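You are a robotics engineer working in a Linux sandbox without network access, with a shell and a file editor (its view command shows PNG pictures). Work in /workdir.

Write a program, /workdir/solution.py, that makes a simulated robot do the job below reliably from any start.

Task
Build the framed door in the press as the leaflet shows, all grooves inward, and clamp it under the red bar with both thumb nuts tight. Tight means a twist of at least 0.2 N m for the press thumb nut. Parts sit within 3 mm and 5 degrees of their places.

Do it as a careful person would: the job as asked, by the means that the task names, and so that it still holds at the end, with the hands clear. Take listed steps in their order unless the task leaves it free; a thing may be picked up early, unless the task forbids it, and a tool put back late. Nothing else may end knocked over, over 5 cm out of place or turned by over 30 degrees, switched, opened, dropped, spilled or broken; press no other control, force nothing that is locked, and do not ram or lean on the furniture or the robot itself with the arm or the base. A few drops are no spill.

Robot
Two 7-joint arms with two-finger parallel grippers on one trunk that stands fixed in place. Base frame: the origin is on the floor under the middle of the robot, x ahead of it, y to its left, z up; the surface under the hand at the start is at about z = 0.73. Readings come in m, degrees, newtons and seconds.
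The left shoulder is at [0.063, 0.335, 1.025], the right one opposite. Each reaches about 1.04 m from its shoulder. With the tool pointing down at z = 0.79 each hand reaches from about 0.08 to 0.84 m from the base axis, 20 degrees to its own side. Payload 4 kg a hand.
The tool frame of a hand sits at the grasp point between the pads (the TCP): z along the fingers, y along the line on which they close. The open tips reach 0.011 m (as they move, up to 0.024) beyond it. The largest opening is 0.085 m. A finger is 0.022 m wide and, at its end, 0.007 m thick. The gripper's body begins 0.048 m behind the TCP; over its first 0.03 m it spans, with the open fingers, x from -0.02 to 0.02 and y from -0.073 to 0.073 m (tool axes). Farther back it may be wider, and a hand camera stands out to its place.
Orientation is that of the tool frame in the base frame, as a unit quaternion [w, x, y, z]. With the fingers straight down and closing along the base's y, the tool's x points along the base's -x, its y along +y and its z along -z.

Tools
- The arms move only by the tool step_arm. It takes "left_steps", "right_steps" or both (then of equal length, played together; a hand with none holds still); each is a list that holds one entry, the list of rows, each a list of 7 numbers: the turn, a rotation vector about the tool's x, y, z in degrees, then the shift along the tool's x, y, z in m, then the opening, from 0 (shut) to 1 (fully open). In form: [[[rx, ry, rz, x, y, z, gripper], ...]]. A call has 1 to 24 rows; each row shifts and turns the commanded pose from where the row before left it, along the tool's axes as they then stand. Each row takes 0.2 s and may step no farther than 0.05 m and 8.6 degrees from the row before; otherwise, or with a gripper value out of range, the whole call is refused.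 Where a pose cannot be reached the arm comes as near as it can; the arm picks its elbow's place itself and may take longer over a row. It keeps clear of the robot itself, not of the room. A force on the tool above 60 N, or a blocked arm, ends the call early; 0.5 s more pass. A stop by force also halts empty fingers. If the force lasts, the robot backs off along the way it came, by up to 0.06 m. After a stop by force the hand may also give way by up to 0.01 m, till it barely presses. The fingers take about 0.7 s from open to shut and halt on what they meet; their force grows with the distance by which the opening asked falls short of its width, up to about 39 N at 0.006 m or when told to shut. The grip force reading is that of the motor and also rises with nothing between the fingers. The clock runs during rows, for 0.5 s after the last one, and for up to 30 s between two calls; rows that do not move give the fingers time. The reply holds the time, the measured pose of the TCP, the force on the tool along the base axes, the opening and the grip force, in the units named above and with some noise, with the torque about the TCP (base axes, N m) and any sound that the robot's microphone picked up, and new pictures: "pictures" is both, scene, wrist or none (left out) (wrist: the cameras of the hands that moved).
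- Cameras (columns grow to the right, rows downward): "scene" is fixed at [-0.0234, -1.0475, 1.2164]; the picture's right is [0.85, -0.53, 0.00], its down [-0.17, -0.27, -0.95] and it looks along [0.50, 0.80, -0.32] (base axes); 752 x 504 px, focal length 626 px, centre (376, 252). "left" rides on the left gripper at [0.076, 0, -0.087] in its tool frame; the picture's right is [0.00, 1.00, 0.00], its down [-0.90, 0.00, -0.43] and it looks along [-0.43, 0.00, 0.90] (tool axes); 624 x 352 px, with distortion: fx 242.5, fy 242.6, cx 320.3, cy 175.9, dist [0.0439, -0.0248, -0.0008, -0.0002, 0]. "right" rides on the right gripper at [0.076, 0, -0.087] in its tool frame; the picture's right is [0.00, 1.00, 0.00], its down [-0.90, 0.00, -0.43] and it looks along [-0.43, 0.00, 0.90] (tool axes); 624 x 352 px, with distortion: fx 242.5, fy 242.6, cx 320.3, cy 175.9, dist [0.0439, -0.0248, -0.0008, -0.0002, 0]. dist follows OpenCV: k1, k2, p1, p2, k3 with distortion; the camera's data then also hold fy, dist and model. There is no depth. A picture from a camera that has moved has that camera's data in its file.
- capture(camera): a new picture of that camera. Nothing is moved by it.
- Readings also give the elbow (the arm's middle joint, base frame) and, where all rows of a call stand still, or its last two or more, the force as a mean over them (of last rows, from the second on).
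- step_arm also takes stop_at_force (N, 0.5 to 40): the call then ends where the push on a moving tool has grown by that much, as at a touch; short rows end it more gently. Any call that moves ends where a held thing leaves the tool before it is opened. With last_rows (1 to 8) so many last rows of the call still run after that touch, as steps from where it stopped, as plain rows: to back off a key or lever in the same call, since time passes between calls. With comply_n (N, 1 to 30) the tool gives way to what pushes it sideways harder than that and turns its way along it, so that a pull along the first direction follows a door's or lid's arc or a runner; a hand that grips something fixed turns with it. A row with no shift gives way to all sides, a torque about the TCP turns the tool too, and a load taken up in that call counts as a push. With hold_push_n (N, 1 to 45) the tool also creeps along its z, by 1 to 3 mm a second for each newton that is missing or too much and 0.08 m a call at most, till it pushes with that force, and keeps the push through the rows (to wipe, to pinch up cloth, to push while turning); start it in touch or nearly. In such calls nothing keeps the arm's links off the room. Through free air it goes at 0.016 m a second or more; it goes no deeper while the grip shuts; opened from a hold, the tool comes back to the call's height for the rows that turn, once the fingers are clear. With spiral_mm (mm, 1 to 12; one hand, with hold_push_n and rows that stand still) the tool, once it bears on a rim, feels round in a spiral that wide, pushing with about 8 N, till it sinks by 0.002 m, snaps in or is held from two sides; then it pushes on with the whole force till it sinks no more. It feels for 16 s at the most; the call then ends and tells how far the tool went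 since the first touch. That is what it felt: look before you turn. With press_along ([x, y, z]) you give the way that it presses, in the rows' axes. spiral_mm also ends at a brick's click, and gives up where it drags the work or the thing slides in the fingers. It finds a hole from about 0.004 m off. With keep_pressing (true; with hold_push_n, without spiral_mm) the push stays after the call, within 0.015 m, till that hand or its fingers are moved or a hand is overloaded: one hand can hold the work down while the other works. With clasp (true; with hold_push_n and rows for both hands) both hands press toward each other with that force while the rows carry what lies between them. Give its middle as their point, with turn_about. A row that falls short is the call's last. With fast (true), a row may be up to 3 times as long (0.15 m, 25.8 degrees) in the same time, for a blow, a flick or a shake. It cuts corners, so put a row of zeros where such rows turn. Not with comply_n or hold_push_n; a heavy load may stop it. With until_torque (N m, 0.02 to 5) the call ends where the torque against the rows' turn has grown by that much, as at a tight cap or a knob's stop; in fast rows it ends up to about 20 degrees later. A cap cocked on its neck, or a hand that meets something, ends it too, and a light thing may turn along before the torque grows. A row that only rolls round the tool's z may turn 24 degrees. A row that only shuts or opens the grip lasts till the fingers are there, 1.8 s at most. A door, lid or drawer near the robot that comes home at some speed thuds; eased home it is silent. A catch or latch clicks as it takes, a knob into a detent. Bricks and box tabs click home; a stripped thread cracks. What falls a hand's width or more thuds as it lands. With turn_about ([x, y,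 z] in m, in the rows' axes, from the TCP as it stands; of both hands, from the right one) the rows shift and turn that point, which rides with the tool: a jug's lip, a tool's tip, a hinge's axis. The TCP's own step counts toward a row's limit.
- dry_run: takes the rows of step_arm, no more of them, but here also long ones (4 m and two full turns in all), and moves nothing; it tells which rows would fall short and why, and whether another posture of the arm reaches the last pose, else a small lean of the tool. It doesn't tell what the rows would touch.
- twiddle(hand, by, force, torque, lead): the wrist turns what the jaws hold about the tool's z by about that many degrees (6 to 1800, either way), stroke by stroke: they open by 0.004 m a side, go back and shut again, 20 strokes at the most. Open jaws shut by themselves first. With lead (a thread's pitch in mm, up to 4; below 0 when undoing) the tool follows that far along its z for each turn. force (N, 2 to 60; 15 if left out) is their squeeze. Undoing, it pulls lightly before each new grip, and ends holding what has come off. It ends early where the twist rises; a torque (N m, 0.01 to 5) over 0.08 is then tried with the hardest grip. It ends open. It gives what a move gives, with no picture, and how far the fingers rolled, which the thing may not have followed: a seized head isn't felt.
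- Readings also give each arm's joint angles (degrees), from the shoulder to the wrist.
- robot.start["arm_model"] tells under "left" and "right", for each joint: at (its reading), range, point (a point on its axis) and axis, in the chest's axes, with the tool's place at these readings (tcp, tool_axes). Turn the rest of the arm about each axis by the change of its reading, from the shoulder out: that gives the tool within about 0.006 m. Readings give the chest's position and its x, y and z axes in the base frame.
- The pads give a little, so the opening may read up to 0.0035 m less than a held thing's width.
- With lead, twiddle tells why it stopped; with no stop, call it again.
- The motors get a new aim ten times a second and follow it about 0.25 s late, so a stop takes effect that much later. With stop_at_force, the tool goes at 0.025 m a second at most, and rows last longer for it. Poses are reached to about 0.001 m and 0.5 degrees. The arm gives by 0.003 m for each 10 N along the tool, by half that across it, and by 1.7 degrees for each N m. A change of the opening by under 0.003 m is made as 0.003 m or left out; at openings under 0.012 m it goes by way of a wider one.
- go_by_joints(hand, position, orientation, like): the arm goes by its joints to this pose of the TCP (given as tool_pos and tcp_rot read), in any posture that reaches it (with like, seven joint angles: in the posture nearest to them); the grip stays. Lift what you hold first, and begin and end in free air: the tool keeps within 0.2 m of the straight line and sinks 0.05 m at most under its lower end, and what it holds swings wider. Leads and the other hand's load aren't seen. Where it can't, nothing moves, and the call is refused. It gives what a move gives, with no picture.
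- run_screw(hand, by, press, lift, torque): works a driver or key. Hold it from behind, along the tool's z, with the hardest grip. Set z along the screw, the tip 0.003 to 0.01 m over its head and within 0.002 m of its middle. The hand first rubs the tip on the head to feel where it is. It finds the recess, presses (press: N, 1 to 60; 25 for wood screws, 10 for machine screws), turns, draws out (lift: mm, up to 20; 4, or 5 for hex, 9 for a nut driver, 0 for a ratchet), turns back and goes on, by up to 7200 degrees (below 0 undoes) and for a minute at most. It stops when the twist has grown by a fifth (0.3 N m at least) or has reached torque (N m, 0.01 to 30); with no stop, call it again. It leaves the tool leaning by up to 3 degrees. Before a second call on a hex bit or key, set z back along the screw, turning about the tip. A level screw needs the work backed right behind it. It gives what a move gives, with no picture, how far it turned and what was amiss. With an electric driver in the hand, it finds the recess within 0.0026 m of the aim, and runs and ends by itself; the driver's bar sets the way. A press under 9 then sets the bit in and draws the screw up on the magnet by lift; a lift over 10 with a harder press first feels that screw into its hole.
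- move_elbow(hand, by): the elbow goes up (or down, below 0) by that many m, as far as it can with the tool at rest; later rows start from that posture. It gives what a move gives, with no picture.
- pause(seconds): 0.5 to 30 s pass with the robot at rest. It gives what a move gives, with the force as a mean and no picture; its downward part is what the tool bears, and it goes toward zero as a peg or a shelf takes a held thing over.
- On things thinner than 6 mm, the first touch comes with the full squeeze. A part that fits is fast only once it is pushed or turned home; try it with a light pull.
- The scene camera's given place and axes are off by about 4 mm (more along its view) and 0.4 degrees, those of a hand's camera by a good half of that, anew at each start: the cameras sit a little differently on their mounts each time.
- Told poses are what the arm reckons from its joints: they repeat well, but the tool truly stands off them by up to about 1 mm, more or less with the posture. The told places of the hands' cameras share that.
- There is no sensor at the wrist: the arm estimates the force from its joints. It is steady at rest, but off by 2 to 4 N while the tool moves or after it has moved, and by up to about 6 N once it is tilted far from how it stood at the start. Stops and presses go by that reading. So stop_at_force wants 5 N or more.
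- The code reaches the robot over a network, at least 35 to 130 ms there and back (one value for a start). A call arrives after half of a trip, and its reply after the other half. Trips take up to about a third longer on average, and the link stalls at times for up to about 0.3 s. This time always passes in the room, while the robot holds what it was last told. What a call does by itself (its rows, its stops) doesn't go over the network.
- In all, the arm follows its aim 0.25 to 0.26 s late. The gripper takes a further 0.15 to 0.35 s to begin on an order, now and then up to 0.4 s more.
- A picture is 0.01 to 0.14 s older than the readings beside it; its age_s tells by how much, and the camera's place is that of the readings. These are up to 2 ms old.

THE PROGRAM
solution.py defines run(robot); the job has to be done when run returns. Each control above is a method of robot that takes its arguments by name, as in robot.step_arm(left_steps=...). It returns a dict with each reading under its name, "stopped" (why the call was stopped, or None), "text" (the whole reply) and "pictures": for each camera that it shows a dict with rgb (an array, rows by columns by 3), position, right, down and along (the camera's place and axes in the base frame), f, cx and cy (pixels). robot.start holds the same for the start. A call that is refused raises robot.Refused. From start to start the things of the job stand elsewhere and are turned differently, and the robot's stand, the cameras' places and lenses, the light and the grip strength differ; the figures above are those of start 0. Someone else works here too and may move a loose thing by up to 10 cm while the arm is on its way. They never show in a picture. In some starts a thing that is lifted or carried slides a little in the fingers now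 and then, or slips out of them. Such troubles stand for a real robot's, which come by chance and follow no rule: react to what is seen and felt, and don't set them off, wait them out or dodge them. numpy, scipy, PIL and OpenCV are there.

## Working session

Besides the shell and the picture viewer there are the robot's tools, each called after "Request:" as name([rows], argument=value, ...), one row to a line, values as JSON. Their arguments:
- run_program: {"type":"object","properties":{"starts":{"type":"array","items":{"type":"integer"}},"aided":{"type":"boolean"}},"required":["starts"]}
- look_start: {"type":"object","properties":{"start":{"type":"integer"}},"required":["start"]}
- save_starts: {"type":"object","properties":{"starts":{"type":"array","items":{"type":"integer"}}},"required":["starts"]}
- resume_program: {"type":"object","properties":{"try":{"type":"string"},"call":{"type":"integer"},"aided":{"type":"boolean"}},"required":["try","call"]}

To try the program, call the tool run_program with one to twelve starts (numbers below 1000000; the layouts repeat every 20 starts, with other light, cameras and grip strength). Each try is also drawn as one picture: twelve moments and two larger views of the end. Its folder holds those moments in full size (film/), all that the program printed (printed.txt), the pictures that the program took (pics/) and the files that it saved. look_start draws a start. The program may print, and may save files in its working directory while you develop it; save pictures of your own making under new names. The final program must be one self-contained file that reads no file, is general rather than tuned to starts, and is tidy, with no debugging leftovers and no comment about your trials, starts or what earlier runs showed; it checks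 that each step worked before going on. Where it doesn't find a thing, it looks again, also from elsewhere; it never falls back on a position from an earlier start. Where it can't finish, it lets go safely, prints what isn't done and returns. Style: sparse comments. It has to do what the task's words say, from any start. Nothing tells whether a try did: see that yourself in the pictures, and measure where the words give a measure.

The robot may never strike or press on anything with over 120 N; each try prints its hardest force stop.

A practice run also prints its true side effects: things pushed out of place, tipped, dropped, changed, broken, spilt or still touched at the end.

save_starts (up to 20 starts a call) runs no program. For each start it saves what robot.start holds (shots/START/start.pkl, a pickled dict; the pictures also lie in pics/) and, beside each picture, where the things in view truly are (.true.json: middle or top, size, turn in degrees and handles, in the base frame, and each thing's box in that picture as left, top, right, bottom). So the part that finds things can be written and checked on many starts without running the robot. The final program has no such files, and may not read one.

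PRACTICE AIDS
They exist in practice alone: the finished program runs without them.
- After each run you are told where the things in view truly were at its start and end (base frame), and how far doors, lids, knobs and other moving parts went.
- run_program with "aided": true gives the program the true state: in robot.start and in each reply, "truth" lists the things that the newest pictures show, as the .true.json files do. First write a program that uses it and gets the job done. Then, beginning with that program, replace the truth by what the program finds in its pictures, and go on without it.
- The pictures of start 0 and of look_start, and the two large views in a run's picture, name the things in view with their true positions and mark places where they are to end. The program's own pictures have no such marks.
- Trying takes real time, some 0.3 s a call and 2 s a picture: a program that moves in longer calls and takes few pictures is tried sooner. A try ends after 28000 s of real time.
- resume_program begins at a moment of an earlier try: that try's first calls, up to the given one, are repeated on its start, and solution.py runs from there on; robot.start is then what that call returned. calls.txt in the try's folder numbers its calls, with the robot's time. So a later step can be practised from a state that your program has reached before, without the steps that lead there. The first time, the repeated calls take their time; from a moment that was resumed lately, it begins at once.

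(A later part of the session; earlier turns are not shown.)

```bash
cd /workdir && cat src/g_bench.py
```

```text
# ---------------------------------------------------------------- the bench

WALL_BEHIND = 0.222
# Name: shape, how it rests on the bench, how many, turns to try, share of its edges that must show.
KIT = {
    "leaflet": (LEAFLET, shift(), 1, np.arange(-115, -65, 1.5), 0.5),
    "holder": (HOLDER, shift(z=HOLDER_H / 2), 1, np.arange(0, 360, 3), 0.72),
    "bar": (BAR, shift(z=BAR_H / 2), 1, np.arange(0, 180, 1), 0.72),
    "lower stile": (LOWER_STILE, shift(z=STILE_H / 2), 1, np.arange(0, 180, 1.5), 0.77),
    "upper stile": (UPPER_STILE, shift(z=STILE_H / 2), 1, np.arange(0, 180, 1.5), 0.72),
    "panel": (PANEL, shift(z=SLOT_FLOOR + PANEL_H / 2), 1, np.arange(0, 180, 1.5), 0.6),
    "rail": (RAIL, shift(z=RAIL_H / 2), 2, np.arange(0, 360, 7.5), 0.68),
    "tenon": (TENON, shift(z=SLOT_FLOOR + TENON_H / 2), 4, np.arange(0, 180, 15), 0.6),
    "nut": (NUT, shift(z=NUT_H / 2), 2, [0], 0.62),
}


def apart(shape, a, b):
    """The farthest that a corner of the shape moves from pose a to pose b."""
    points = corners([np.array([shape.lo, shape.hi])])
    return np.linalg.norm(place(a, points) - place(b, points), axis=1).max()


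def lowest(shape, pose):
    return place(pose, shape.rows[:, :3])[:, 2].min()


def tumbled(shape, pose):
    """The poses that are hard to tell from this one."""
    if shape is NUT:
        head, turns = place(pose, 0.003 * EZ), itertools.product((53, 90), range(0, 360, 30))
        return [level(*head, yaw) @ turn(EY, tilt) @ shift(z=-0.003) for tilt, yaw in ((0, 0), (180, 0), *turns)]
    return [pose @ turn(EY, 180)] if shape in (RAIL, LOWER_STILE, UPPER_STILE) else []


def tidied(shape, pose, floor):
    """The same pose, level and on the bench if it nearly is, the right way up if that makes no odds."""
    if shape is NUT:
        pose = pose @ turn(EZ, np.degrees(np.arctan2(pose[2, 1], pose[2, 0])))
    elif pose[2, 2] < 0 and shape not in (LOWER_STILE, UPPER_STILE):
        pose = pose @ turn(EX, 180)
    flat = aligned(pose, EZ)
    high = lowest(shape, flat) - floor
    return moved(flat, -high * EZ * (high < 0.004)) if apart(shape, pose, flat) < 0.003 else pose


class Thing:
    """A fixed thing stays where it is; a handled one may lie anyhow."""

    def __init__(self, name, shape, pose):
        self.name, self.shape, self.pose = name, shape, pose
        self.fixed, self.handled = name in ("press", "stand"), False
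        boxes = list(shape.boxes) if shape in (PRESS, LEAFLET) else [(shape.lo, shape.hi)]
        boxes += [(a[0] - (r, r, 0.01), a[-1] + (r, r, 0.004 + 0.9 * r)) for a, r in shape.rods if shape is PRESS]
        self.skin = skin(boxes, 0.014 if shape is LEAFLET else 0.008)
        self.skins = [skin([box], 0.008) for box in boxes] if shape is PRESS else [self.skin]

    def overlaps(self, other):
        if {self.name, other.name} in ({"tenon", "holder"}, {"panel", "stand"}):
            return False
        return min(box_distance(place(inv(b.pose) @ a.pose, np.r_[a.skin, a.shape.spots]).T, np.array(b.shape.boxes)).min()
                   for a, b in ((self, other), (other, self))) < -0.0025


class Bench:
    """Both arms and all that is known about the things before them."""

    def __init__(self, robot):
        self.robot = robot
        self.arms = [Arm(robot, name) for name in HANDS]
        self.things, self.press = [], None
        self.z, self.calibrated = 0.73, False

    def other(self, arm):
        return self.arms[arm is self.arms[0]]

    def loose(self, name):
        return [t for t in self.things if t.name == name and not t.fixed]

    def solids(self, *without):
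        return [(t.shape, t.pose) for t in self.things if t not in without]

    def space(self, arm, gap=None, load=None, grip=None, without=(), rises=(0,), ground=None):
        """Free space for an arm; load is a thing held at grip. The other hand counts as raised by each of rises.

        The fingers may touch whatever is at the height ground.
        """
        clouds = [place(t.pose, cloud) for t in self.things if t is not load and t not in without for cloud in t.skins]
        clouds = [cloud[cloud[:, 2] > ground + 0.004] for cloud in clouds] if ground else clouds
        if len(rises):
            body = np.vstack([place(pose, skin([(lo - 0.012, hi + 0.012) for lo, hi in shape.boxes], 0.025))
                              for shape, pose in self.other(arm).body()])
            clouds.append(np.vstack([body + rise * EZ for rise in rises]))
        boxes = []
        if load is not None:
            size = load.shape.hi - load.shape.lo
            cuts = np.linspace(0, 1, int(size.max() / 0.03) + 2)
            axis = np.eye(3)[np.argmax(size)] * size
            for a, b in zip(cuts, cuts[1:]):
                piece = place(grip, corners([np.array([load.shape.lo + a * axis, load.shape.hi - (1 - b) * axis])]))
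                boxes.append((piece.min(0), piece.max(0)))
        wall = self.press.pose[0, 3] + WALL_BEHIND if self.press else 0.75
        return Space(arm, clouds, ground - 0.005 if ground else self.z, wall, arm.opening if gap is None else gap, boxes)

    def way(self, arm, stance):
        """A way that is free and that the arm can follow, or None."""
        hand, start = arm.load, stance_of(arm.aim, arm.stance[3])
        space = self.space(arm, hand.width, hand.thing, hand.grip) if hand else self.space(arm)
        for cruise in (0 if hand else self.z + 0.17, self.z + 0.35):
            way = space.route(start, stance, cruise)
            short = way and arm.falls_short(way)
            say('   way', arm.name, stance.round(2), short) if short or not way else 0
            if not short:
                return way
        return None

    def go(self, arm, stance, way=None, **options):
        """Takes a hand to a stance by a free way; the other hand makes room if it must."""
        way = way or self.way(arm, stance)
        if way is None and not self.other(arm).load and self.park(self.other(arm), True):
            way = self.way(arm, stance)
        if way is None:
            arm.shunned.append(stance)
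            raise Trouble("no free way for the %s hand" % arm.name)
        if arm.play(arm.path(way), **options):
            raise Trouble("the %s hand was stopped: %s" % (arm.name, arm.stopped))

    def park(self, arm, alone=False):
        """Takes a hand out to its side, if alone then without moving the other one. Returns whether it moved."""
        stance = np.array([0.4, arm.side * 0.52, self.z + 0.42, 180 + arm.side * 90, 0])
        if np.linalg.norm(arm.stance[:3] - stance[:3]) < 0.02:
            return False
        way = self.way(arm, stance)
        if way is None and not alone and self.park(self.other(arm), True):
            way = self.way(arm, stance)
        if way:
            self.go(arm, stance, way)
        elif alone:
            return False
        elif arm.stance[2] < stance[2] - 0.05:
            self.go(arm, np.r_[0.8 * arm.stance[:2] + 0.2 * stance[:2], stance[2], arm.stance[3], 0])
        if not way or arm.wound(35):
            before = arm.joints
            arm.unwind(stance)
            say('   unwind', arm.name, np.round(before), np.round(arm.joints), arm.stopped)
        return True

    def watch(self, arm, thing, pose, rises=(0,)):
        """Takes a hand to where its camera sees, from the front, the thing and the ends of its foot at pose."""
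        shape = thing.shape
        foot = [(u, 0, shape.lo[2] + z) for u in (shape.lo[0], shape.hi[0]) for z in (0.03, 0.012, -0.003)]
        marks = place(pose, foot) - EX * (shape.hi[1] + 0.006)
        points, options = np.r_[marks, place(thing.pose, shape.spots)], []
        solids = [*self.solids(thing), *self.other(arm).body()]
        arm.opening = FULL_GAP
        space = self.space(arm, rises=rises)
        for side, slope, distance, skew in itertools.product(range(-30, 91, 15), (58, 48, 38), (0.18, 0.23, 0.29, 0.36, 0.44), (0, -25, 25)):
            azimuth = 180 - arm.side * side
            eye = place(downward(marks.mean(0), azimuth, slope), -distance * EZ)
            aim = downward((0, 0, 0), azimuth + skew, slope - 12)
            stance = arm.unwound(np.r_[eye - place(aim, MOUNT[:3, 3]), azimuth + skew, slope - 12])
            if arm.ease(stance) > 0.012 and space.clearance(pose_of(stance)) > 0.022:
                framed = arm.lens.shows(arm.lens.pixels(place(inv(pose_of(stance) @ MOUNT), points)), 12)
                unseen = hidden(eye, points, solids) | ~framed
                cost = distance * 6 + abs(side) / 70 + (58 - slope) / 50 + abs(skew) / 120
                options.append((cost + 3 * unseen[:len(marks)].mean() + 1.5 * unseen[len(marks):].mean(), stance))
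        for _, stance in sorted(options, key=lambda option: option[0])[:12]:
            way = self.way(arm, stance)
            if way:
                return self.go(arm, stance, way)

    def tour(self, arm, variant=0):
        """Pictures of this arm's half of the bench and of the press, from high up and from several sides."""
        x, y = self.press.pose[:2, 3]
        rng, views = np.random.default_rng(variant), []
        self.park(self.other(arm))
        arm.opening = FULL_GAP
        for dx, dy, dz, spin, lean in ((-0.14, 0.24, 0.35, 0, 0), (-0.02, 0.42, 0.37, 25, 0), (-0.08, 0.16, 0.35, 90, 0),
                                       (-0.02, 0.22, 0.35, 180, -25), (-0.05, 0.0, 0.32, 180, -35), (-0.06, 0.14, 0.33, 250, 10)):
            stance = np.array([x + dx, y + arm.side * dy, self.z + dz, 180 + arm.side * spin, lean])
            if variant:
                stance += rng.uniform(-1, 1, 5) * (0.08, 0.1, 0, 0, 8)
            for _ in range(30):
                if arm.ease(stance) > 0.02:
                    break
                stance[:2] += 0.1 * ((0.42, arm.side * 0.25) - stance[:2])
            way = self.way(arm, stance)
            if way:
                self.go(arm, stance, way, look=True)
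                views.append(arm.view)
        return views

    def find_press(self):
        for arm in self.arms:
            arm.cast = arm.view.cast = bench_hue(arm.view, self.z)
        views = [arm.view for arm in self.arms]
        for y in (-0.1, 0.15, -0.3, None):
            for pose in candidates(views, PRESS, shift(z=self.z + BASE_H), (0.35, -0.4), (0.8, 0.25),
                                   np.arange(70, 110, 1.5), 2, edge_z=self.z + BASE_H + GUIDE_H):
                pose, fit = refine(views, PRESS, pose, leeway=(0.004, 0.004, 0.001, 0.01, 0.01, 3))
                if fit.share > 0.4 and fit.matched.sum() > 300:
                    self.press = Thing("press", PRESS, pose)
                    self.things.append(self.press)
                    return
            if y is not None:
                arm = self.arms[y < 0]
                self.park(self.other(arm))
                self.go(arm, np.array([0.45, y, self.z + 0.38, 180, 0]), look=True)
                views.append(arm.view)
        raise Trouble("the press is not to be seen")

    def calibrate(self, views):
        """Finds how each camera sits on its hand, and how far each hand stands off its reading."""
        def sights(x):
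            pose = moved(self.press.pose @ turn(EZ, x[3]), x[:3])
            own = dict(zip(HANDS, np.split(x[4:], 2)))
            return [(v, moved(v.tool, own[v.name][6:]) @ MOUNT @ twist(own[v.name][:6]), PRESS, pose) for v in views]

        fit = adjust(sights, [0.004, 0.004, 0.001, 1] + ([0.003] * 3 + [0.3] * 3 + [0.0007] * 3) * 2, (5, 3, 2, 1.5, 1.5))
        if fit.share < 0.55:
            raise Trouble("the cameras don't agree on the press")
        for view, view.pose, _, pose in sights(fit.values):
            pass
        self.press.pose, self.z, self.calibrated = pose, pose[2, 3] - BASE_H, True
        for arm, own in zip(self.arms, np.split(fit.values[4:], 2)):
            arm.camera_error, arm.offset = twist(own[:6]), own[6:]
            arm.tool, arm.aim = moved(arm.tool, arm.offset), moved(arm.aim, arm.offset)

    def recognise(self, name, pose, views, leeway):
        """The thing fitted to the views, with the share of its edges that show and how well its colour does."""
        shape = KIT[name][0]
        pose, fit = refine(views, shape, pose, self.solids(), leeway)
        thing = Thing(name, shape, pose)
        thing.share, thing.support = fit.share * (fit.matched.sum() > 100), 2 * fit.matched.sum() - fit.seen.sum()
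        thing.tone = tone_share(views, shape, pose, self.solids())
        return thing

    def find_standing(self, name, count, views, poses):
        """Finds up to count things of one kind that stand as they are laid out, at the poses or elsewhere."""
        (shape, rest, _, yaws, need), (x, y) = KIT[name], self.press.pose[:2, 3]
        depth, cell, edge_z = (0.12, 0.004, self.z) if shape is LEAFLET else (0.0, 0.002, None)
        leeway = (0.006, 0.006, 0.001, 0.01, 0.01, 4) if shape is LEAFLET else (0.004, 0.004, 0.0004, 0.01, 0.01, 4)
        poses = poses + candidates(views, shape, shift(z=self.z) @ rest, (x - 0.26, y - 0.72),
                                   (x + WALL_BEHIND - depth, y + 0.72), yaws, count + 3, cell, edge_z)
        poses += [pose @ turn(EZ, 180) for pose in poses if shape is RAIL]
        for thing in sorted((self.recognise(name, pose, views, leeway) for pose in poses), key=lambda t: -t.share * t.tone):
            if count and thing.share > need and thing.share * thing.tone > 0.8 * need and not any(map(thing.overlaps, self.things)):
                self.things.append(thing)
                count -= 1

    def find_stray(self, name, views, poses):
        """Finds a part that may lie anyhow, at one of the poses or elsewhere."""
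        shape, (x, y) = KIT[name][0], self.press.pose[:2, 3]
        poses = poses + strays(views, shape, self.solids(), np.array([x - 0.26, y - 0.72, self.z]), (x + WALL_BEHIND, y + 0.72, self.z + 0.26))
        others = [t for t in self.things if not t.fixed or t.name == name]

        def best(poses):
            things = [self.recognise(name, pose, views, (0.003, 0.003, 0.003, 6, 6, 6)) for pose in poses]
            return max((t for t in things if t.tone > 0.8 and not any(map(t.overlaps, others))), default=None,
                       key=lambda t: t.support * (lowest(shape, t.pose) > self.z - 0.003))

        thing = best(poses)
        thing = thing and best([thing.pose, *tumbled(shape, thing.pose)])
        say('   stray', name, thing and (thing.pose[:3, 3].round(3), thing.pose[2, :3].round(2), round(thing.share, 2), thing.support, round(thing.tone, 2)))
        if thing and thing.share > 0.68:
            thing.pose, thing.handled = tidied(shape, thing.pose, self.z), True
            self.things.append(thing)

    def missing(self):
        return [name for name, kind in KIT.items() for _ in range(kind[2] - sum(t.name == name for t in self.things))]

    def find_kit(self, views):
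        """Finds all loose things anew."""
        before, self.things = [t for t in self.things if not t.fixed], [t for t in self.things if t.fixed]
        for name in KIT:
            count = self.missing().count(name) - sum(t.name == name and t.handled for t in before)
            if count:
                self.find_standing(name, count, views, [t.pose for t in before if t.name == name and not t.handled])
        for panel in self.loose("panel"):
            self.things = [t for t in self.things if t.name != "stand"]
            self.things.append(Thing("stand", STAND, level(*panel.pose[:2, 3], self.z + STAND_H / 2, yaw_of(panel.pose))))
        for name in self.missing():
            if name not in ("leaflet", "holder"):
                self.find_stray(name, views, [t.pose for t in before if t.name == name])

    def survey(self):
        """Looks over the whole bench, again and from elsewhere while something is missing."""
        views = []
        for variant in range(3):
            arms = sorted(self.arms, key=lambda a: -abs(a.stance[1] - a.side * 0.52))
            fresh = [view for arm in arms for view in self.tour(arm, variant)]
            if not self.calibrated:
                self.calibrate(fresh)
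            views = views + fresh if variant > 1 else fresh
            self.find_kit(views)
            surveyed(self, views, self.missing())
            if not self.missing():
                break

    def shifted(self, view):
        """A loose thing that the view doesn't show where it was last seen, or None."""
        for thing in self.things:
            spots, others = place(thing.pose, thing.shape.spots), [*self.solids(thing), *view.screens]
            shown = view.shows(view.project(spots)) & ~hidden(view.pose[:3, 3], spots, others)
            near = np.linalg.norm(thing.pose[:3, 3] - view.pose[:3, 3]) < 0.16 + 2 * np.linalg.norm(thing.shape.hi)
            if not thing.fixed and near and shown.mean() > 0.5 and tone_share([view], thing.shape, thing.pose, others) < 0.3:
                return thing
        return None
```

```bash
cd /workdir && cat src/h_plan.py
```

```text
# ---------------------------------------------------------------- choosing a grip

# Name: how deep the pads may take it, how far from its middle, how far it must rise to come free.
HOLDS = {
    "lower stile": ((0.032,), (0, -0.02, 0.02), 0.04),
    "upper stile": ((0.032,), (0, -0.02, 0.02), 0.04),
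    "tenon": ((0.015, 0.0115), (0,), 0.035),
    "rail": ((0.032, 0.022), (0, -0.008, 0.008), 0.03),
    "panel": ((0.028,), (0,), 0.04),
    "bar": ((0.018, 0.013, 0.009), (0, -0.02, 0.02), 0.03),
    "nut": ((0.013,), (0,), 0.03),
}
SPARE, RELEASE, WIDEST, STEEPEST = 0.011, 0.008, 0.06, 0.5
ANY_LEAN = range(-49, 50, 4)


def width_in(shape, grip):
    return float((shape.hi - shape.lo)[np.argmax(np.abs(grip[1, :3]))])


def resting(pose):
    """The level pose at the origin that has the same face down."""
    up = up_axis(pose)
    return turn(EX, 180 * (pose[2, up] < 0)) @ frame(np.roll(np.eye(3), 2 - up, 0))


def outward(pose, tool):
    """The way along which the open fingers come off a part."""
    return pose[:3, 2] if upright(pose) else -tool[:3, 2]


def grips(thing, rest, across, leans):
    """Ways to hold a thing that rests so, with the fingers closing along its axis across: (cost, pose in the tool frame)."""
    size, up = thing.shape.hi - thing.shape.lo, up_axis(rest)
    along = 3 - up - across
    depths, offsets, _ = HOLDS[thing.name]
    if not upright(rest):
        depths = min(size[up] - 0.001, 0.032) * np.array([1, 0.6])
        offsets = min(size[along] / 4, 0.02) * np.array([0, -1, 1]) if size[along] > 0.03 else [0]
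    over = level(*rest[:3, 3], np.degrees(np.arctan2(rest[1, along], rest[0, along])))
    body = hand_boxes(0)[:5]
    for depth, offset, side, lean in itertools.product(depths, offsets, (0, 180), leans):
        slant = np.radians(lean)
        tip = over @ shift(offset, 0, size[up] / 2 - depth + 0.011 * abs(np.sin(slant))) @ turn(EZ, side)
        grip = inv(tip @ downward((-0.35 * depth * np.tan(slant), 0, 0), 0, lean) @ shift(z=-tip_reach(size[across]))) @ rest
        if np.linalg.norm(grip[:3, 3]) < 0.07 and box_distance(place(grip, thing.skin[::3]).T, body).min() > 0.004:
            yield abs(lean - 3) / 50 + abs(offset) * 10 + 2 * (1 - depth / depths[0]) + 0.3 * (across != 1), grip


class Station:
    """Rates the tool poses with which one arm could take or leave a part."""

    def __init__(self, bench, arm, thing, rise, spare, ground=None):
        self.bench, self.arm, self.thing, self.rise, self.spare, self.ground = bench, arm, thing, rise, spare, ground
        self.known, self.spaces = {}, {}

    def cost(self, rating, tool, width, out=EZ):
        key = rating, tool.tobytes()
            self.known[key] = getattr(self, rating)(tool, width, out * self.rise)

    def reach(self, tool, _, away):
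        stance, roll = stance_of(tool), abs(tool[2, 1])
        if abs(stance[4]) > 55:
            return np.inf
        stance = self.arm.unwound(stance)
        ease = min(self.arm.ease(stance + np.r_[by, 0, 0]) for by in (0 * EZ, self.rise * EZ, away))
        failures = sum(span(stance, other) < 0.1 for other in self.arm.shunned)
        return np.inf if ease < 0.001 else 0.7 * max(1 - ease / 0.03, 0) + 1.5 * failures + 3 * roll + max(abs(stance[4]) - 45, 0) / 20

    def room(self, tool, width, away):
        room, wide = 1.0, width + self.spare
        for gap, by in ((wide, 0), (width, 0), (wide, away / 2), (wide, away), (width, self.rise * EZ)):
            if gap not in self.spaces:
                self.spaces[gap] = self.bench.space(self.arm, gap, without=[self.thing], rises=(), ground=self.ground)
            room = min(room, self.spaces[gap].clearance(moved(tool, by)))
            if room < 0.003:
                return np.inf
        return max(1 - room / 0.012, 0)


class Move:
    """One arm takes a thing that lies at start, with grip, and leaves it at goal."""

    def __init__(self, cost, stations, thing, start, grip, goal):
        self.arm, self.thing, self.start, self.grip, self.goal = stations[0].arm, thing, start, grip, goal
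        self.stations, self.cost, self.checked, self.width = stations, cost, False, width_in(thing.shape, grip)
        self.add("reach")

    def add(self, rating):
        for station, pose in zip(self.stations, (self.start, self.goal)):
            if self.cost < np.inf:
                tool = pose @ inv(self.grip)
                self.cost += station.cost(rating, tool, self.width, outward(pose, tool))

    def __lt__(self, other):
        return self.cost < other.cost


def likenesses(shape, pose):
    """The poses in which a part looks and fits the same."""
    turns = {RAIL: [0], NUT: range(0, 360, 20) if abs(pose[2, 2]) > 0.9 else [0]}.get(shape, [0, 180])
    return [pose @ turn(EZ, angle) for angle in turns]


def all_moves(stations, thing, start, goals, leans, axes=(1,)):
    """Ways to bring the thing from start to one of the goals, which rest alike; stations holds each arm's taking and leaving."""
    size, moves = thing.shape.hi - thing.shape.lo, []
    rests = {up_axis(pose): resting(pose) for pose in (goals[0], start)}
    for across, (up, rest) in itertools.product(axes, rests.items()):
        if size[across] < WIDEST and across not in (up, up_axis(goals[0])) and abs(start[2, across]) < STEEPEST:
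            starts = likenesses(NUT, start)[:9] if thing.shape is NUT else [start]
            for pair, (cost, grip), origin in itertools.product(stations, grips(thing, rest, across, leans), starts):
                if Move(cost, pair[:1], thing, origin, grip, None).cost < np.inf:
                    moves += [Move(cost, pair, thing, origin, grip, goal) for goal in goals]
    return [move for move in moves if move.cost < np.inf]


def best_first(moves, limit=np.inf):
    """Those of the moves that have room, cheapest first."""
    heapq.heapify(moves)
    while moves and moves[0].cost < limit:
        move = heapq.heappop(moves)
        if move.checked:
            yield move
        else:
            move.add("room")
            move.checked = True
            heapq.heappush(moves, move)


def direct_moves(bench, things, goal, entry, leans):
    moves = []
    leaving = [Station(bench, arm, things[0], entry + 0.012, RELEASE) for arm in bench.arms]
    for thing in things:
        taking = [Station(bench, arm, thing, HOLDS[thing.name][2] + 0.015, SPARE) for arm in bench.arms]
        moves += all_moves(list(zip(taking, leaving)), thing, thing.pose, likenesses(thing.shape, goal), leans)
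    return best_first(moves)


def pressing_pose(bench, thing, point, rise):
    """The arm and tool pose that put the lowest edge of the shut finger tips on a point of the thing."""
    options = []
    for arm in bench.arms:
        station = Station(bench, arm, thing, rise, 0)
        for side, lean in itertools.product((0, 180), (a for a in ANY_LEAN if abs(a) > 6)):
            tool = downward(point, yaw_of(thing.pose) + side, lean) @ shift(-0.0105 * np.sign(lean), 0, -tip_reach(0))
            cost = abs(lean) / 50 + station.cost("reach", tool, 0) + station.cost("room", tool, 0)
            options.append((cost + 0.3 * (np.linalg.norm(arm.tool[:3, 3] - point) > 0.12), arm, tool))
    cost, arm, tool = min(options, key=lambda option: option[0])
    if cost == np.inf:
        raise Trouble("no hand can press on the %s" % thing.name)
    return arm, tool


def free_spots(bench, thing, rest, yaws, count):
    """Poses on the bare bench with room all round, resting as rest does; for each of yaws the handiest count."""
    x, y = bench.press.pose[:2, 3]
    others = cKDTree(np.vstack([place(t.pose, t.skin) for t in bench.things if t is not thing])[:, :2])
    spots = np.array(list(itertools.product(np.arange(x - 0.19, x + 0.16, 0.02), np.arange(y - 0.45, y + 0.55, 0.02))))
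    for pose in (turn(EZ, yaw) @ rest for yaw in yaws):
        foot = spots[:, None] + np.unique((place(pose, thing.skin)[:, :2] / 0.012).round(), axis=0) * 0.012
        room = np.minimum(others.query(foot, distance_upper_bound=0.07)[0].min(1), WALL_BEHIND + 0.015 - np.abs(foot[..., 0] - x).max(1))
        cost = np.where(room > 0.02, np.hypot(spots[:, 0] - 0.42, spots[:, 1]) - 5 * np.minimum(room, 0.06), np.inf)
        for _ in range(count):
            if cost.min() < np.inf:
                spot = spots[cost.argmin()]
                cost[np.linalg.norm(spots - spot, axis=1) < 0.07] = np.inf
                yield shift(*spot, bench.z - lowest(thing.shape, pose)) @ pose


def detours(bench, things, goal, entry, leans):
    """Moves to spots on the bench from which the goal can be reached, cheapest first."""
    found = []
    for thing in things:
        shape, rise = thing.shape, HOLDS[thing.name][2] + 0.015
        first = [(Station(bench, arm, thing, rise, SPARE), Station(bench, arm, thing, rise, RELEASE)) for arm in bench.arms]
        second = [(taking, Station(bench, taking.arm, thing, entry + 0.012, RELEASE)) for taking, _ in first]
        for spot in free_spots(bench, thing, shift(), [0] if shape is NUT else range(0, 360 if shape is RAIL else 180, 45), 6):
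            limit = min([m.cost for m in found], default=9) + 0.3
            onward = next(best_first(all_moves(second, thing, spot, likenesses(shape, goal), leans[::2]), limit), None)
            move = onward and next(best_first(all_moves(first, thing, thing.pose, likenesses(shape, spot), ANY_LEAN[::2], (0, 1)), limit), None)
            if move:
                move.cost += onward.cost
                found.append(move)
    return sorted(found)


def rightings(bench, thing):
    """Moves that bring a fallen part to a spot on the bench: upright, else on its x axis, else as it lies."""
    shape, rise = thing.shape, HOLDS[thing.name][2] + 0.015
    stations = [(Station(bench, arm, thing, rise, SPARE, lowest(shape, thing.pose)), Station(bench, arm, thing, rise, RELEASE, bench.z))
                for arm in bench.arms]
    either_way = shape not in (NUT, LOWER_STILE, UPPER_STILE)
    for rests in ([shift(), turn(EX, 180)][:1 + either_way], [turn(EY, -90), turn(EY, 90)], [resting(thing.pose)]):
        goals = [spot for rest in rests for spot in free_spots(bench, thing, rest, range(0, 360, 45), 4)]
        if goals:
            yield from itertools.islice(best_first(all_moves(stations, thing, thing.pose, goals, ANY_LEAN, (0, 1, 2))), 10)
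```

```bash
cd /workdir && cat src/j_hands.py
```

```text
# ---------------------------------------------------------------- measuring with both cameras

CAMERA_LEEWAY = [0.0006] * 3 + [0.1] * 3


def lattice(pose, tail, across, along, pitches):
    """Shifts along x and z (from, to) and turns about y, and the poses that they give between pose and tail."""
    xs, zs = (np.arange(a, b + 1e-6, 0.0014) for a, b in (across, along))
    offsets = np.array([(x, 0, z, 0, p, 0) for x in xs for z in zs for p in pitches])
    return offsets, pose @ frames(Rotation.from_rotvec(offsets[:, 3:], degrees=True), offsets[:, :3]) @ tail


class Sighting:
    """A fresh picture from each hand, in which a part is measured against the press and the work in it."""

    def __init__(self, bench, arm, thing):
        self.bench, self.thing, self.arms = bench, thing, (arm, bench.other(arm))
        self.views = [a.view or a.look() for a in self.arms]
        for a, view in zip(self.arms, self.views):
            view.screens, a.view = bench.other(a).body(), None

    def fit(self, head, tail, start, leeway):
        marks = [t for t in self.bench.things if t.fixed and t.name != "stand"]

        def sights(x):
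            tools = [view.tool @ twist(d) for view, d in zip(self.views, (x[6:12], x[12:]))]
            cameras = [tool @ MOUNT @ arm.camera_error for tool, arm in zip(tools, self.arms)]
            things = [(self.thing.shape, head(tools[0]) @ twist(start + x[:6]) @ tail)] + [(t.shape, t.pose) for t in marks]
            return [(view, camera, *thing) for thing in things for view, camera in zip(self.views, cameras)]

        fit = adjust(sights, [*leeway, *CAMERA_LEEWAY, *CAMERA_LEEWAY], (6, 4, 3, 2), self.bench.solids(self.thing, *marks))
        for view, view.pose, _, fit.pose in sights(fit.values)[:2]:
            pass
        fit.share, fit.error = fit.matched[:2].sum() / max(fit.seen[:2].sum(), 30), twist(fit.values[6:12])
        return fit

    def locate(self, head, tail, leeway, across, along):
        """Fits the part at head(tool) @ offset @ tail; unless it clearly is about there, a wide range of offsets is searched."""
        fit, shape, others = self.fit(head, tail, np.zeros(6), leeway), self.thing.shape, self.bench.solids(self.thing)
        if fit.share < 0.87:
            anchor = head(self.views[0].tool @ fit.error)
            offsets, poses = lattice(anchor, tail, across, along, np.linspace(-18, 18, 2 * int(np.linalg.norm(shape.hi) * 200) + 7))
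            far = np.linalg.norm(offsets * (1, 1, 1, 0, 0.0005, 0), axis=1)
            start = offsets[np.argmax(pose_scores(self.views, shape, poses, anchor @ tail, others) - PRIOR * far)]
            other = self.fit(head, tail, start, leeway)
            near, wide = pose_scores(self.views, shape, [fit.pose, other.pose], anchor @ tail, others)
            say('   wide', mm(start), round(fit.share, 2), round(other.share, 2), round(near, 3), round(wide, 3))
            if wide > near + EDGE and other.share > fit.share:
                return other
        return fit


PRIOR, EDGE = 2.0, 0.05


# ---------------------------------------------------------------- taking and carrying

class Changed(Trouble):
    """Something is not where it was last seen."""


def end_heights(shape, pose, goal):
    """How high each end of a part's foot stands over its place."""
    ends = [(u, 0, shape.lo[2]) for u in (shape.lo[0], shape.hi[0])]
    return (place(pose, ends) - place(goal, ends))[:, 2]


class Hand:
    """One arm at work on one part, with the other hand's camera looking on."""

    def __init__(self, bench, move):
        self.bench, self.arm, self.thing, self.grip = bench, move.arm, move.thing, move.grip
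        self.shape, self.width, self.goal = self.thing.shape, move.width, move.goal
        self.helper = bench.other(self.arm)
        self.origin = self.thing.pose = move.start
        self.error, self.entry = np.eye(4), 0.0

    def stance_for(self, pose):
        return self.arm.unwound(stance_of(pose @ inv(self.grip)))

    def tool_for(self, pose, rise=0.0):
        """What the arm must read for the part to be at pose, raised by rise."""
        return moved(pose, rise * EZ) @ inv(self.grip) @ inv(self.error)

    def part(self):
        return self.arm.tool @ self.error @ self.grip

    def heights(self):
        return end_heights(self.shape, self.part(), self.goal)

    def line(self, tool, step, **options):
        """Straight to a tool pose. Returns whether a touch ended the move."""
        stopped = self.arm.line(tool, step, **options)
        if "other arm" in (stopped or "") and self.bench.park(self.helper, True):
            stopped = self.arm.line(tool, step, **options)
        if stopped and "as much as was asked" not in stopped and not reached(self.arm.tool, tool):
            self.arm.shunned.append(self.arm.stance)
            raise Trouble("the %s hand was stopped: %s" % (self.arm.name, stopped))
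        return "as much as was asked" in (stopped or "")

    def take(self, wary=True):
        arm, bench, thing = self.arm, self.bench, self.thing
        depth, rise = HOLDS[thing.name][0][0], HOLDS[thing.name][2]
        out = outward(thing.pose, self.tool_for(thing.pose))
        bench.park(self.helper)
        if arm.wound(75):
            bench.park(arm)
        arm.opening, hover = self.width + SPARE, moved(self.tool_for(thing.pose), (rise + 0.015) * out)
        bench.go(arm, arm.unwound(stance_of(hover)))
        self.line(hover, 0.02, look=True)
        pose, fit = refine([arm.view], self.shape, thing.pose, bench.solids(thing), (0.002, 0.002, 0.0003, 0.01, 0.01, 2), (6, 4, 3, 2))
        note("hover", self, [arm.view], fit, pose=pose)
        shifted = thing if fit.share < (0.5 if wary else 0.25) else wary and bench.shifted(arm.view)
        if shifted:
            raise Changed("the %s has moved" % shifted.name)
        self.origin, thing.pose, thing.handled = pose, pose, True
        tool = self.tool_for(pose)
        self.line(moved(tool, (depth + 0.006) * out), 0.02)
        if self.line(tool, 0.006, stop_at_force=10) and (arm.tool - tool)[:3, 3] @ out > 0.004:
            arm.shunned.append(arm.stance)
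            raise Changed("the fingers met something at the %s" % thing.name)
        self.grip = aligned(inv(arm.tool) @ pose, EY)
        self.grip[1, 3] = 0
        arm.set_gap(0.0)
        note("shut", self)
        if abs(arm.gap - self.width + 0.001) > 0.003:
            arm.set_gap(self.width + SPARE)
            arm.shunned.append(arm.stance)
            raise Changed("the fingers missed the %s" % thing.name)
        arm.load = self
        self.line(self.tool_for(pose, rise), 0.008)

    def measure(self):
        """Finds how the part sits in the fingers and how far the hand is off its reading. Returns the correction."""
        pads, before = shift(z=0.012), self.part()
        sighting = Sighting(self.bench, self.arm, self.thing)
        fit = sighting.locate(lambda tool: tool @ pads, inv(pads) @ self.grip, [0.0012, 0.0004, 0.003, 0.15, 2.0, 0.15],
                              (-0.007, 0.007), (-0.0056, HOLDS[self.thing.name][0][0]))
        if fit.share > 0.4:
            self.error, self.grip = fit.error, inv(sighting.views[0].tool @ fit.error) @ fit.pose
        note("measure", self, sighting.views, fit, held=self.part())
        return apart(self.shape, before, self.part())

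    def bring(self, entry):
        """Carries the part to over the point where it enters, and the other hand's camera to the front of it."""
        self.bench.go(self.arm, self.arm.over(self.stance_for(self.goal), entry + 0.012))
        self.thing.pose, self.entry = self.part(), entry
        high = self.heights().mean()
        self.bench.watch(self.helper, self.thing, moved(self.goal, entry * EZ), np.linspace(-high, max(0.06 - high, 0), 4))

    def align(self):
        for _ in range(3):
            if self.measure() < 0.005:
                break
            self.line(self.tool_for(self.goal, self.entry + 0.012), 0.004)
        self.line(self.tool_for(self.goal, self.entry + 0.009), 0.005)
        self.line(self.tool_for(self.goal, self.entry + 0.003), 0.003)

    def lower(self, pose, rise, force=10, step=0.003):
        touched = self.line(self.tool_for(pose, rise), step, stop_at_force=force, touching=True)
        note("lower", self, goal=pose)
        return touched

    def rolled(self, across, rise, roll):
        """The part's pose with its foot shifted from its place, and leaning."""
        foot = self.goal @ shift(z=self.shape.lo[2])
        return foot @ shift(0, across, rise) @ turn(EX, roll) @ inv(foot) @ self.goal

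    def sweep_in(self, entry, side):
        """Sets the leaning panel's lower edge on the rails and draws it across till it drops into their grooves."""
        for across, rise, roll in ((0.0012, 0.003, 7), (0.0012, -0.0025, 7), (-0.003, -0.003, 7), (0, -0.007, 0)):
            self.line(self.tool_for(self.rolled(side * across, entry + rise, side * roll)), 0.002, touching=True)
            note("sweep", self, goal=self.goal)
        self.measure()

    def rock(self):
        """Works a part that has caught on an edge from side to side, pressing lightly."""
        high = self.heights().mean()
        for across, roll in ((0.002, 0), (-0.002, 0), (0.001, 1.5), (-0.001, -1.5), (0.003, 0), (-0.003, 0), (0, 0)):
            self.line(self.tool_for(self.rolled(across, high - 0.005, roll)), 0.0015, touching=True)
            note("rock", self, goal=self.goal)
            if self.heights().mean() < high - 0.003:
                break
        self.lower(self.goal, -0.003)

    def enter(self, step, aim, side):
        """Lowers the part a little way into its place. Returns whether both its ends went in."""
        if step.name == "panel":
            self.sweep_in(step.entry, side)
        elif self.shape.hi[0] > 0.1:
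            self.lower(aim, step.entry - 0.008, step=0.0015)
            self.measure()
        elif step.name == "nut":
            self.lower(aim, -0.003)
            self.measure()
        elif self.lower(aim, -0.003) and self.heights().mean() < step.entry + 0.0015:
            self.arm.push(self.tool_for(self.goal)[2, 3], step.push)
            note("seat", self, goal=self.goal)
        return self.heights().max() < step.entry - step.bite and np.linalg.norm((self.part() - self.goal)[:2, 3]) < 0.006

    def insert(self, step):
        """Lowers the part into its place, anew from above as long as it fails to enter."""
        for attempt, (along, across) in enumerate(((0, 0), (0, 0), (0, 0.0012), (0, -0.0012), (0.0012, 0), (-0.0012, 0))):
            self.align()
            if self.enter(step, self.goal @ shift(along, across), (-1) ** attempt):
                break
            self.grip = inv(self.arm.tool @ self.error) @ moved(self.part(), min(step.entry - self.heights().min(), 0) * EZ)
            self.line(moved(self.arm.aim, (step.entry + 0.012 - self.heights().min()) * EZ), 0.004)
        else:
            self.arm.shunned.append(self.arm.stance)
            raise Trouble("the %s does not go in" % step.label)
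        if step.guided and self.lower(self.goal, -0.003):
            self.measure()
            for _ in range(2):
                if 0.002 < self.heights().mean() < step.ledge + 0.003:
                    self.rock()

    def release(self):
        arm, pose = self.arm, self.part()
        arm.load, self.thing.pose = None, pose
        arm.set_gap(self.width + RELEASE, touching=True)
        out = EZ if up_axis(pose) == 2 else outward(pose, arm.aim)
        arm.line(moved(arm.aim, (HOLDS[self.thing.name][0][0] + 0.025) * out), 0.008)

    def set_down(self, pose, **options):
        """Leaves the part on the bench or in its holder."""
        self.bench.go(self.arm, self.arm.over(self.stance_for(pose), HOLDS[self.thing.name][2]), **options)
        self.thing.pose = self.part()
        self.bench.watch(self.helper, self.thing, pose, (-0.05, -0.025, 0))
        self.measure()
        self.line(self.tool_for(pose, 0.02), 0.005)
        self.lower(pose, -0.003, 6)
        self.release()
        self.thing.pose = pose

    def put_back(self):
        if self.entry:
            self.arm.line(moved(self.arm.aim, max(self.entry + 0.012 - self.heights().min(), 0) * EZ), 0.004)
        self.bench.park(self.helper, True)
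        self.set_down(self.origin, stop_at_force=18)


def reached(tool, aim):
    return np.linalg.norm(untwist(inv(tool) @ aim) * (1, 1, 1, 0.003, 0.003, 0.003)) < 0.004
```

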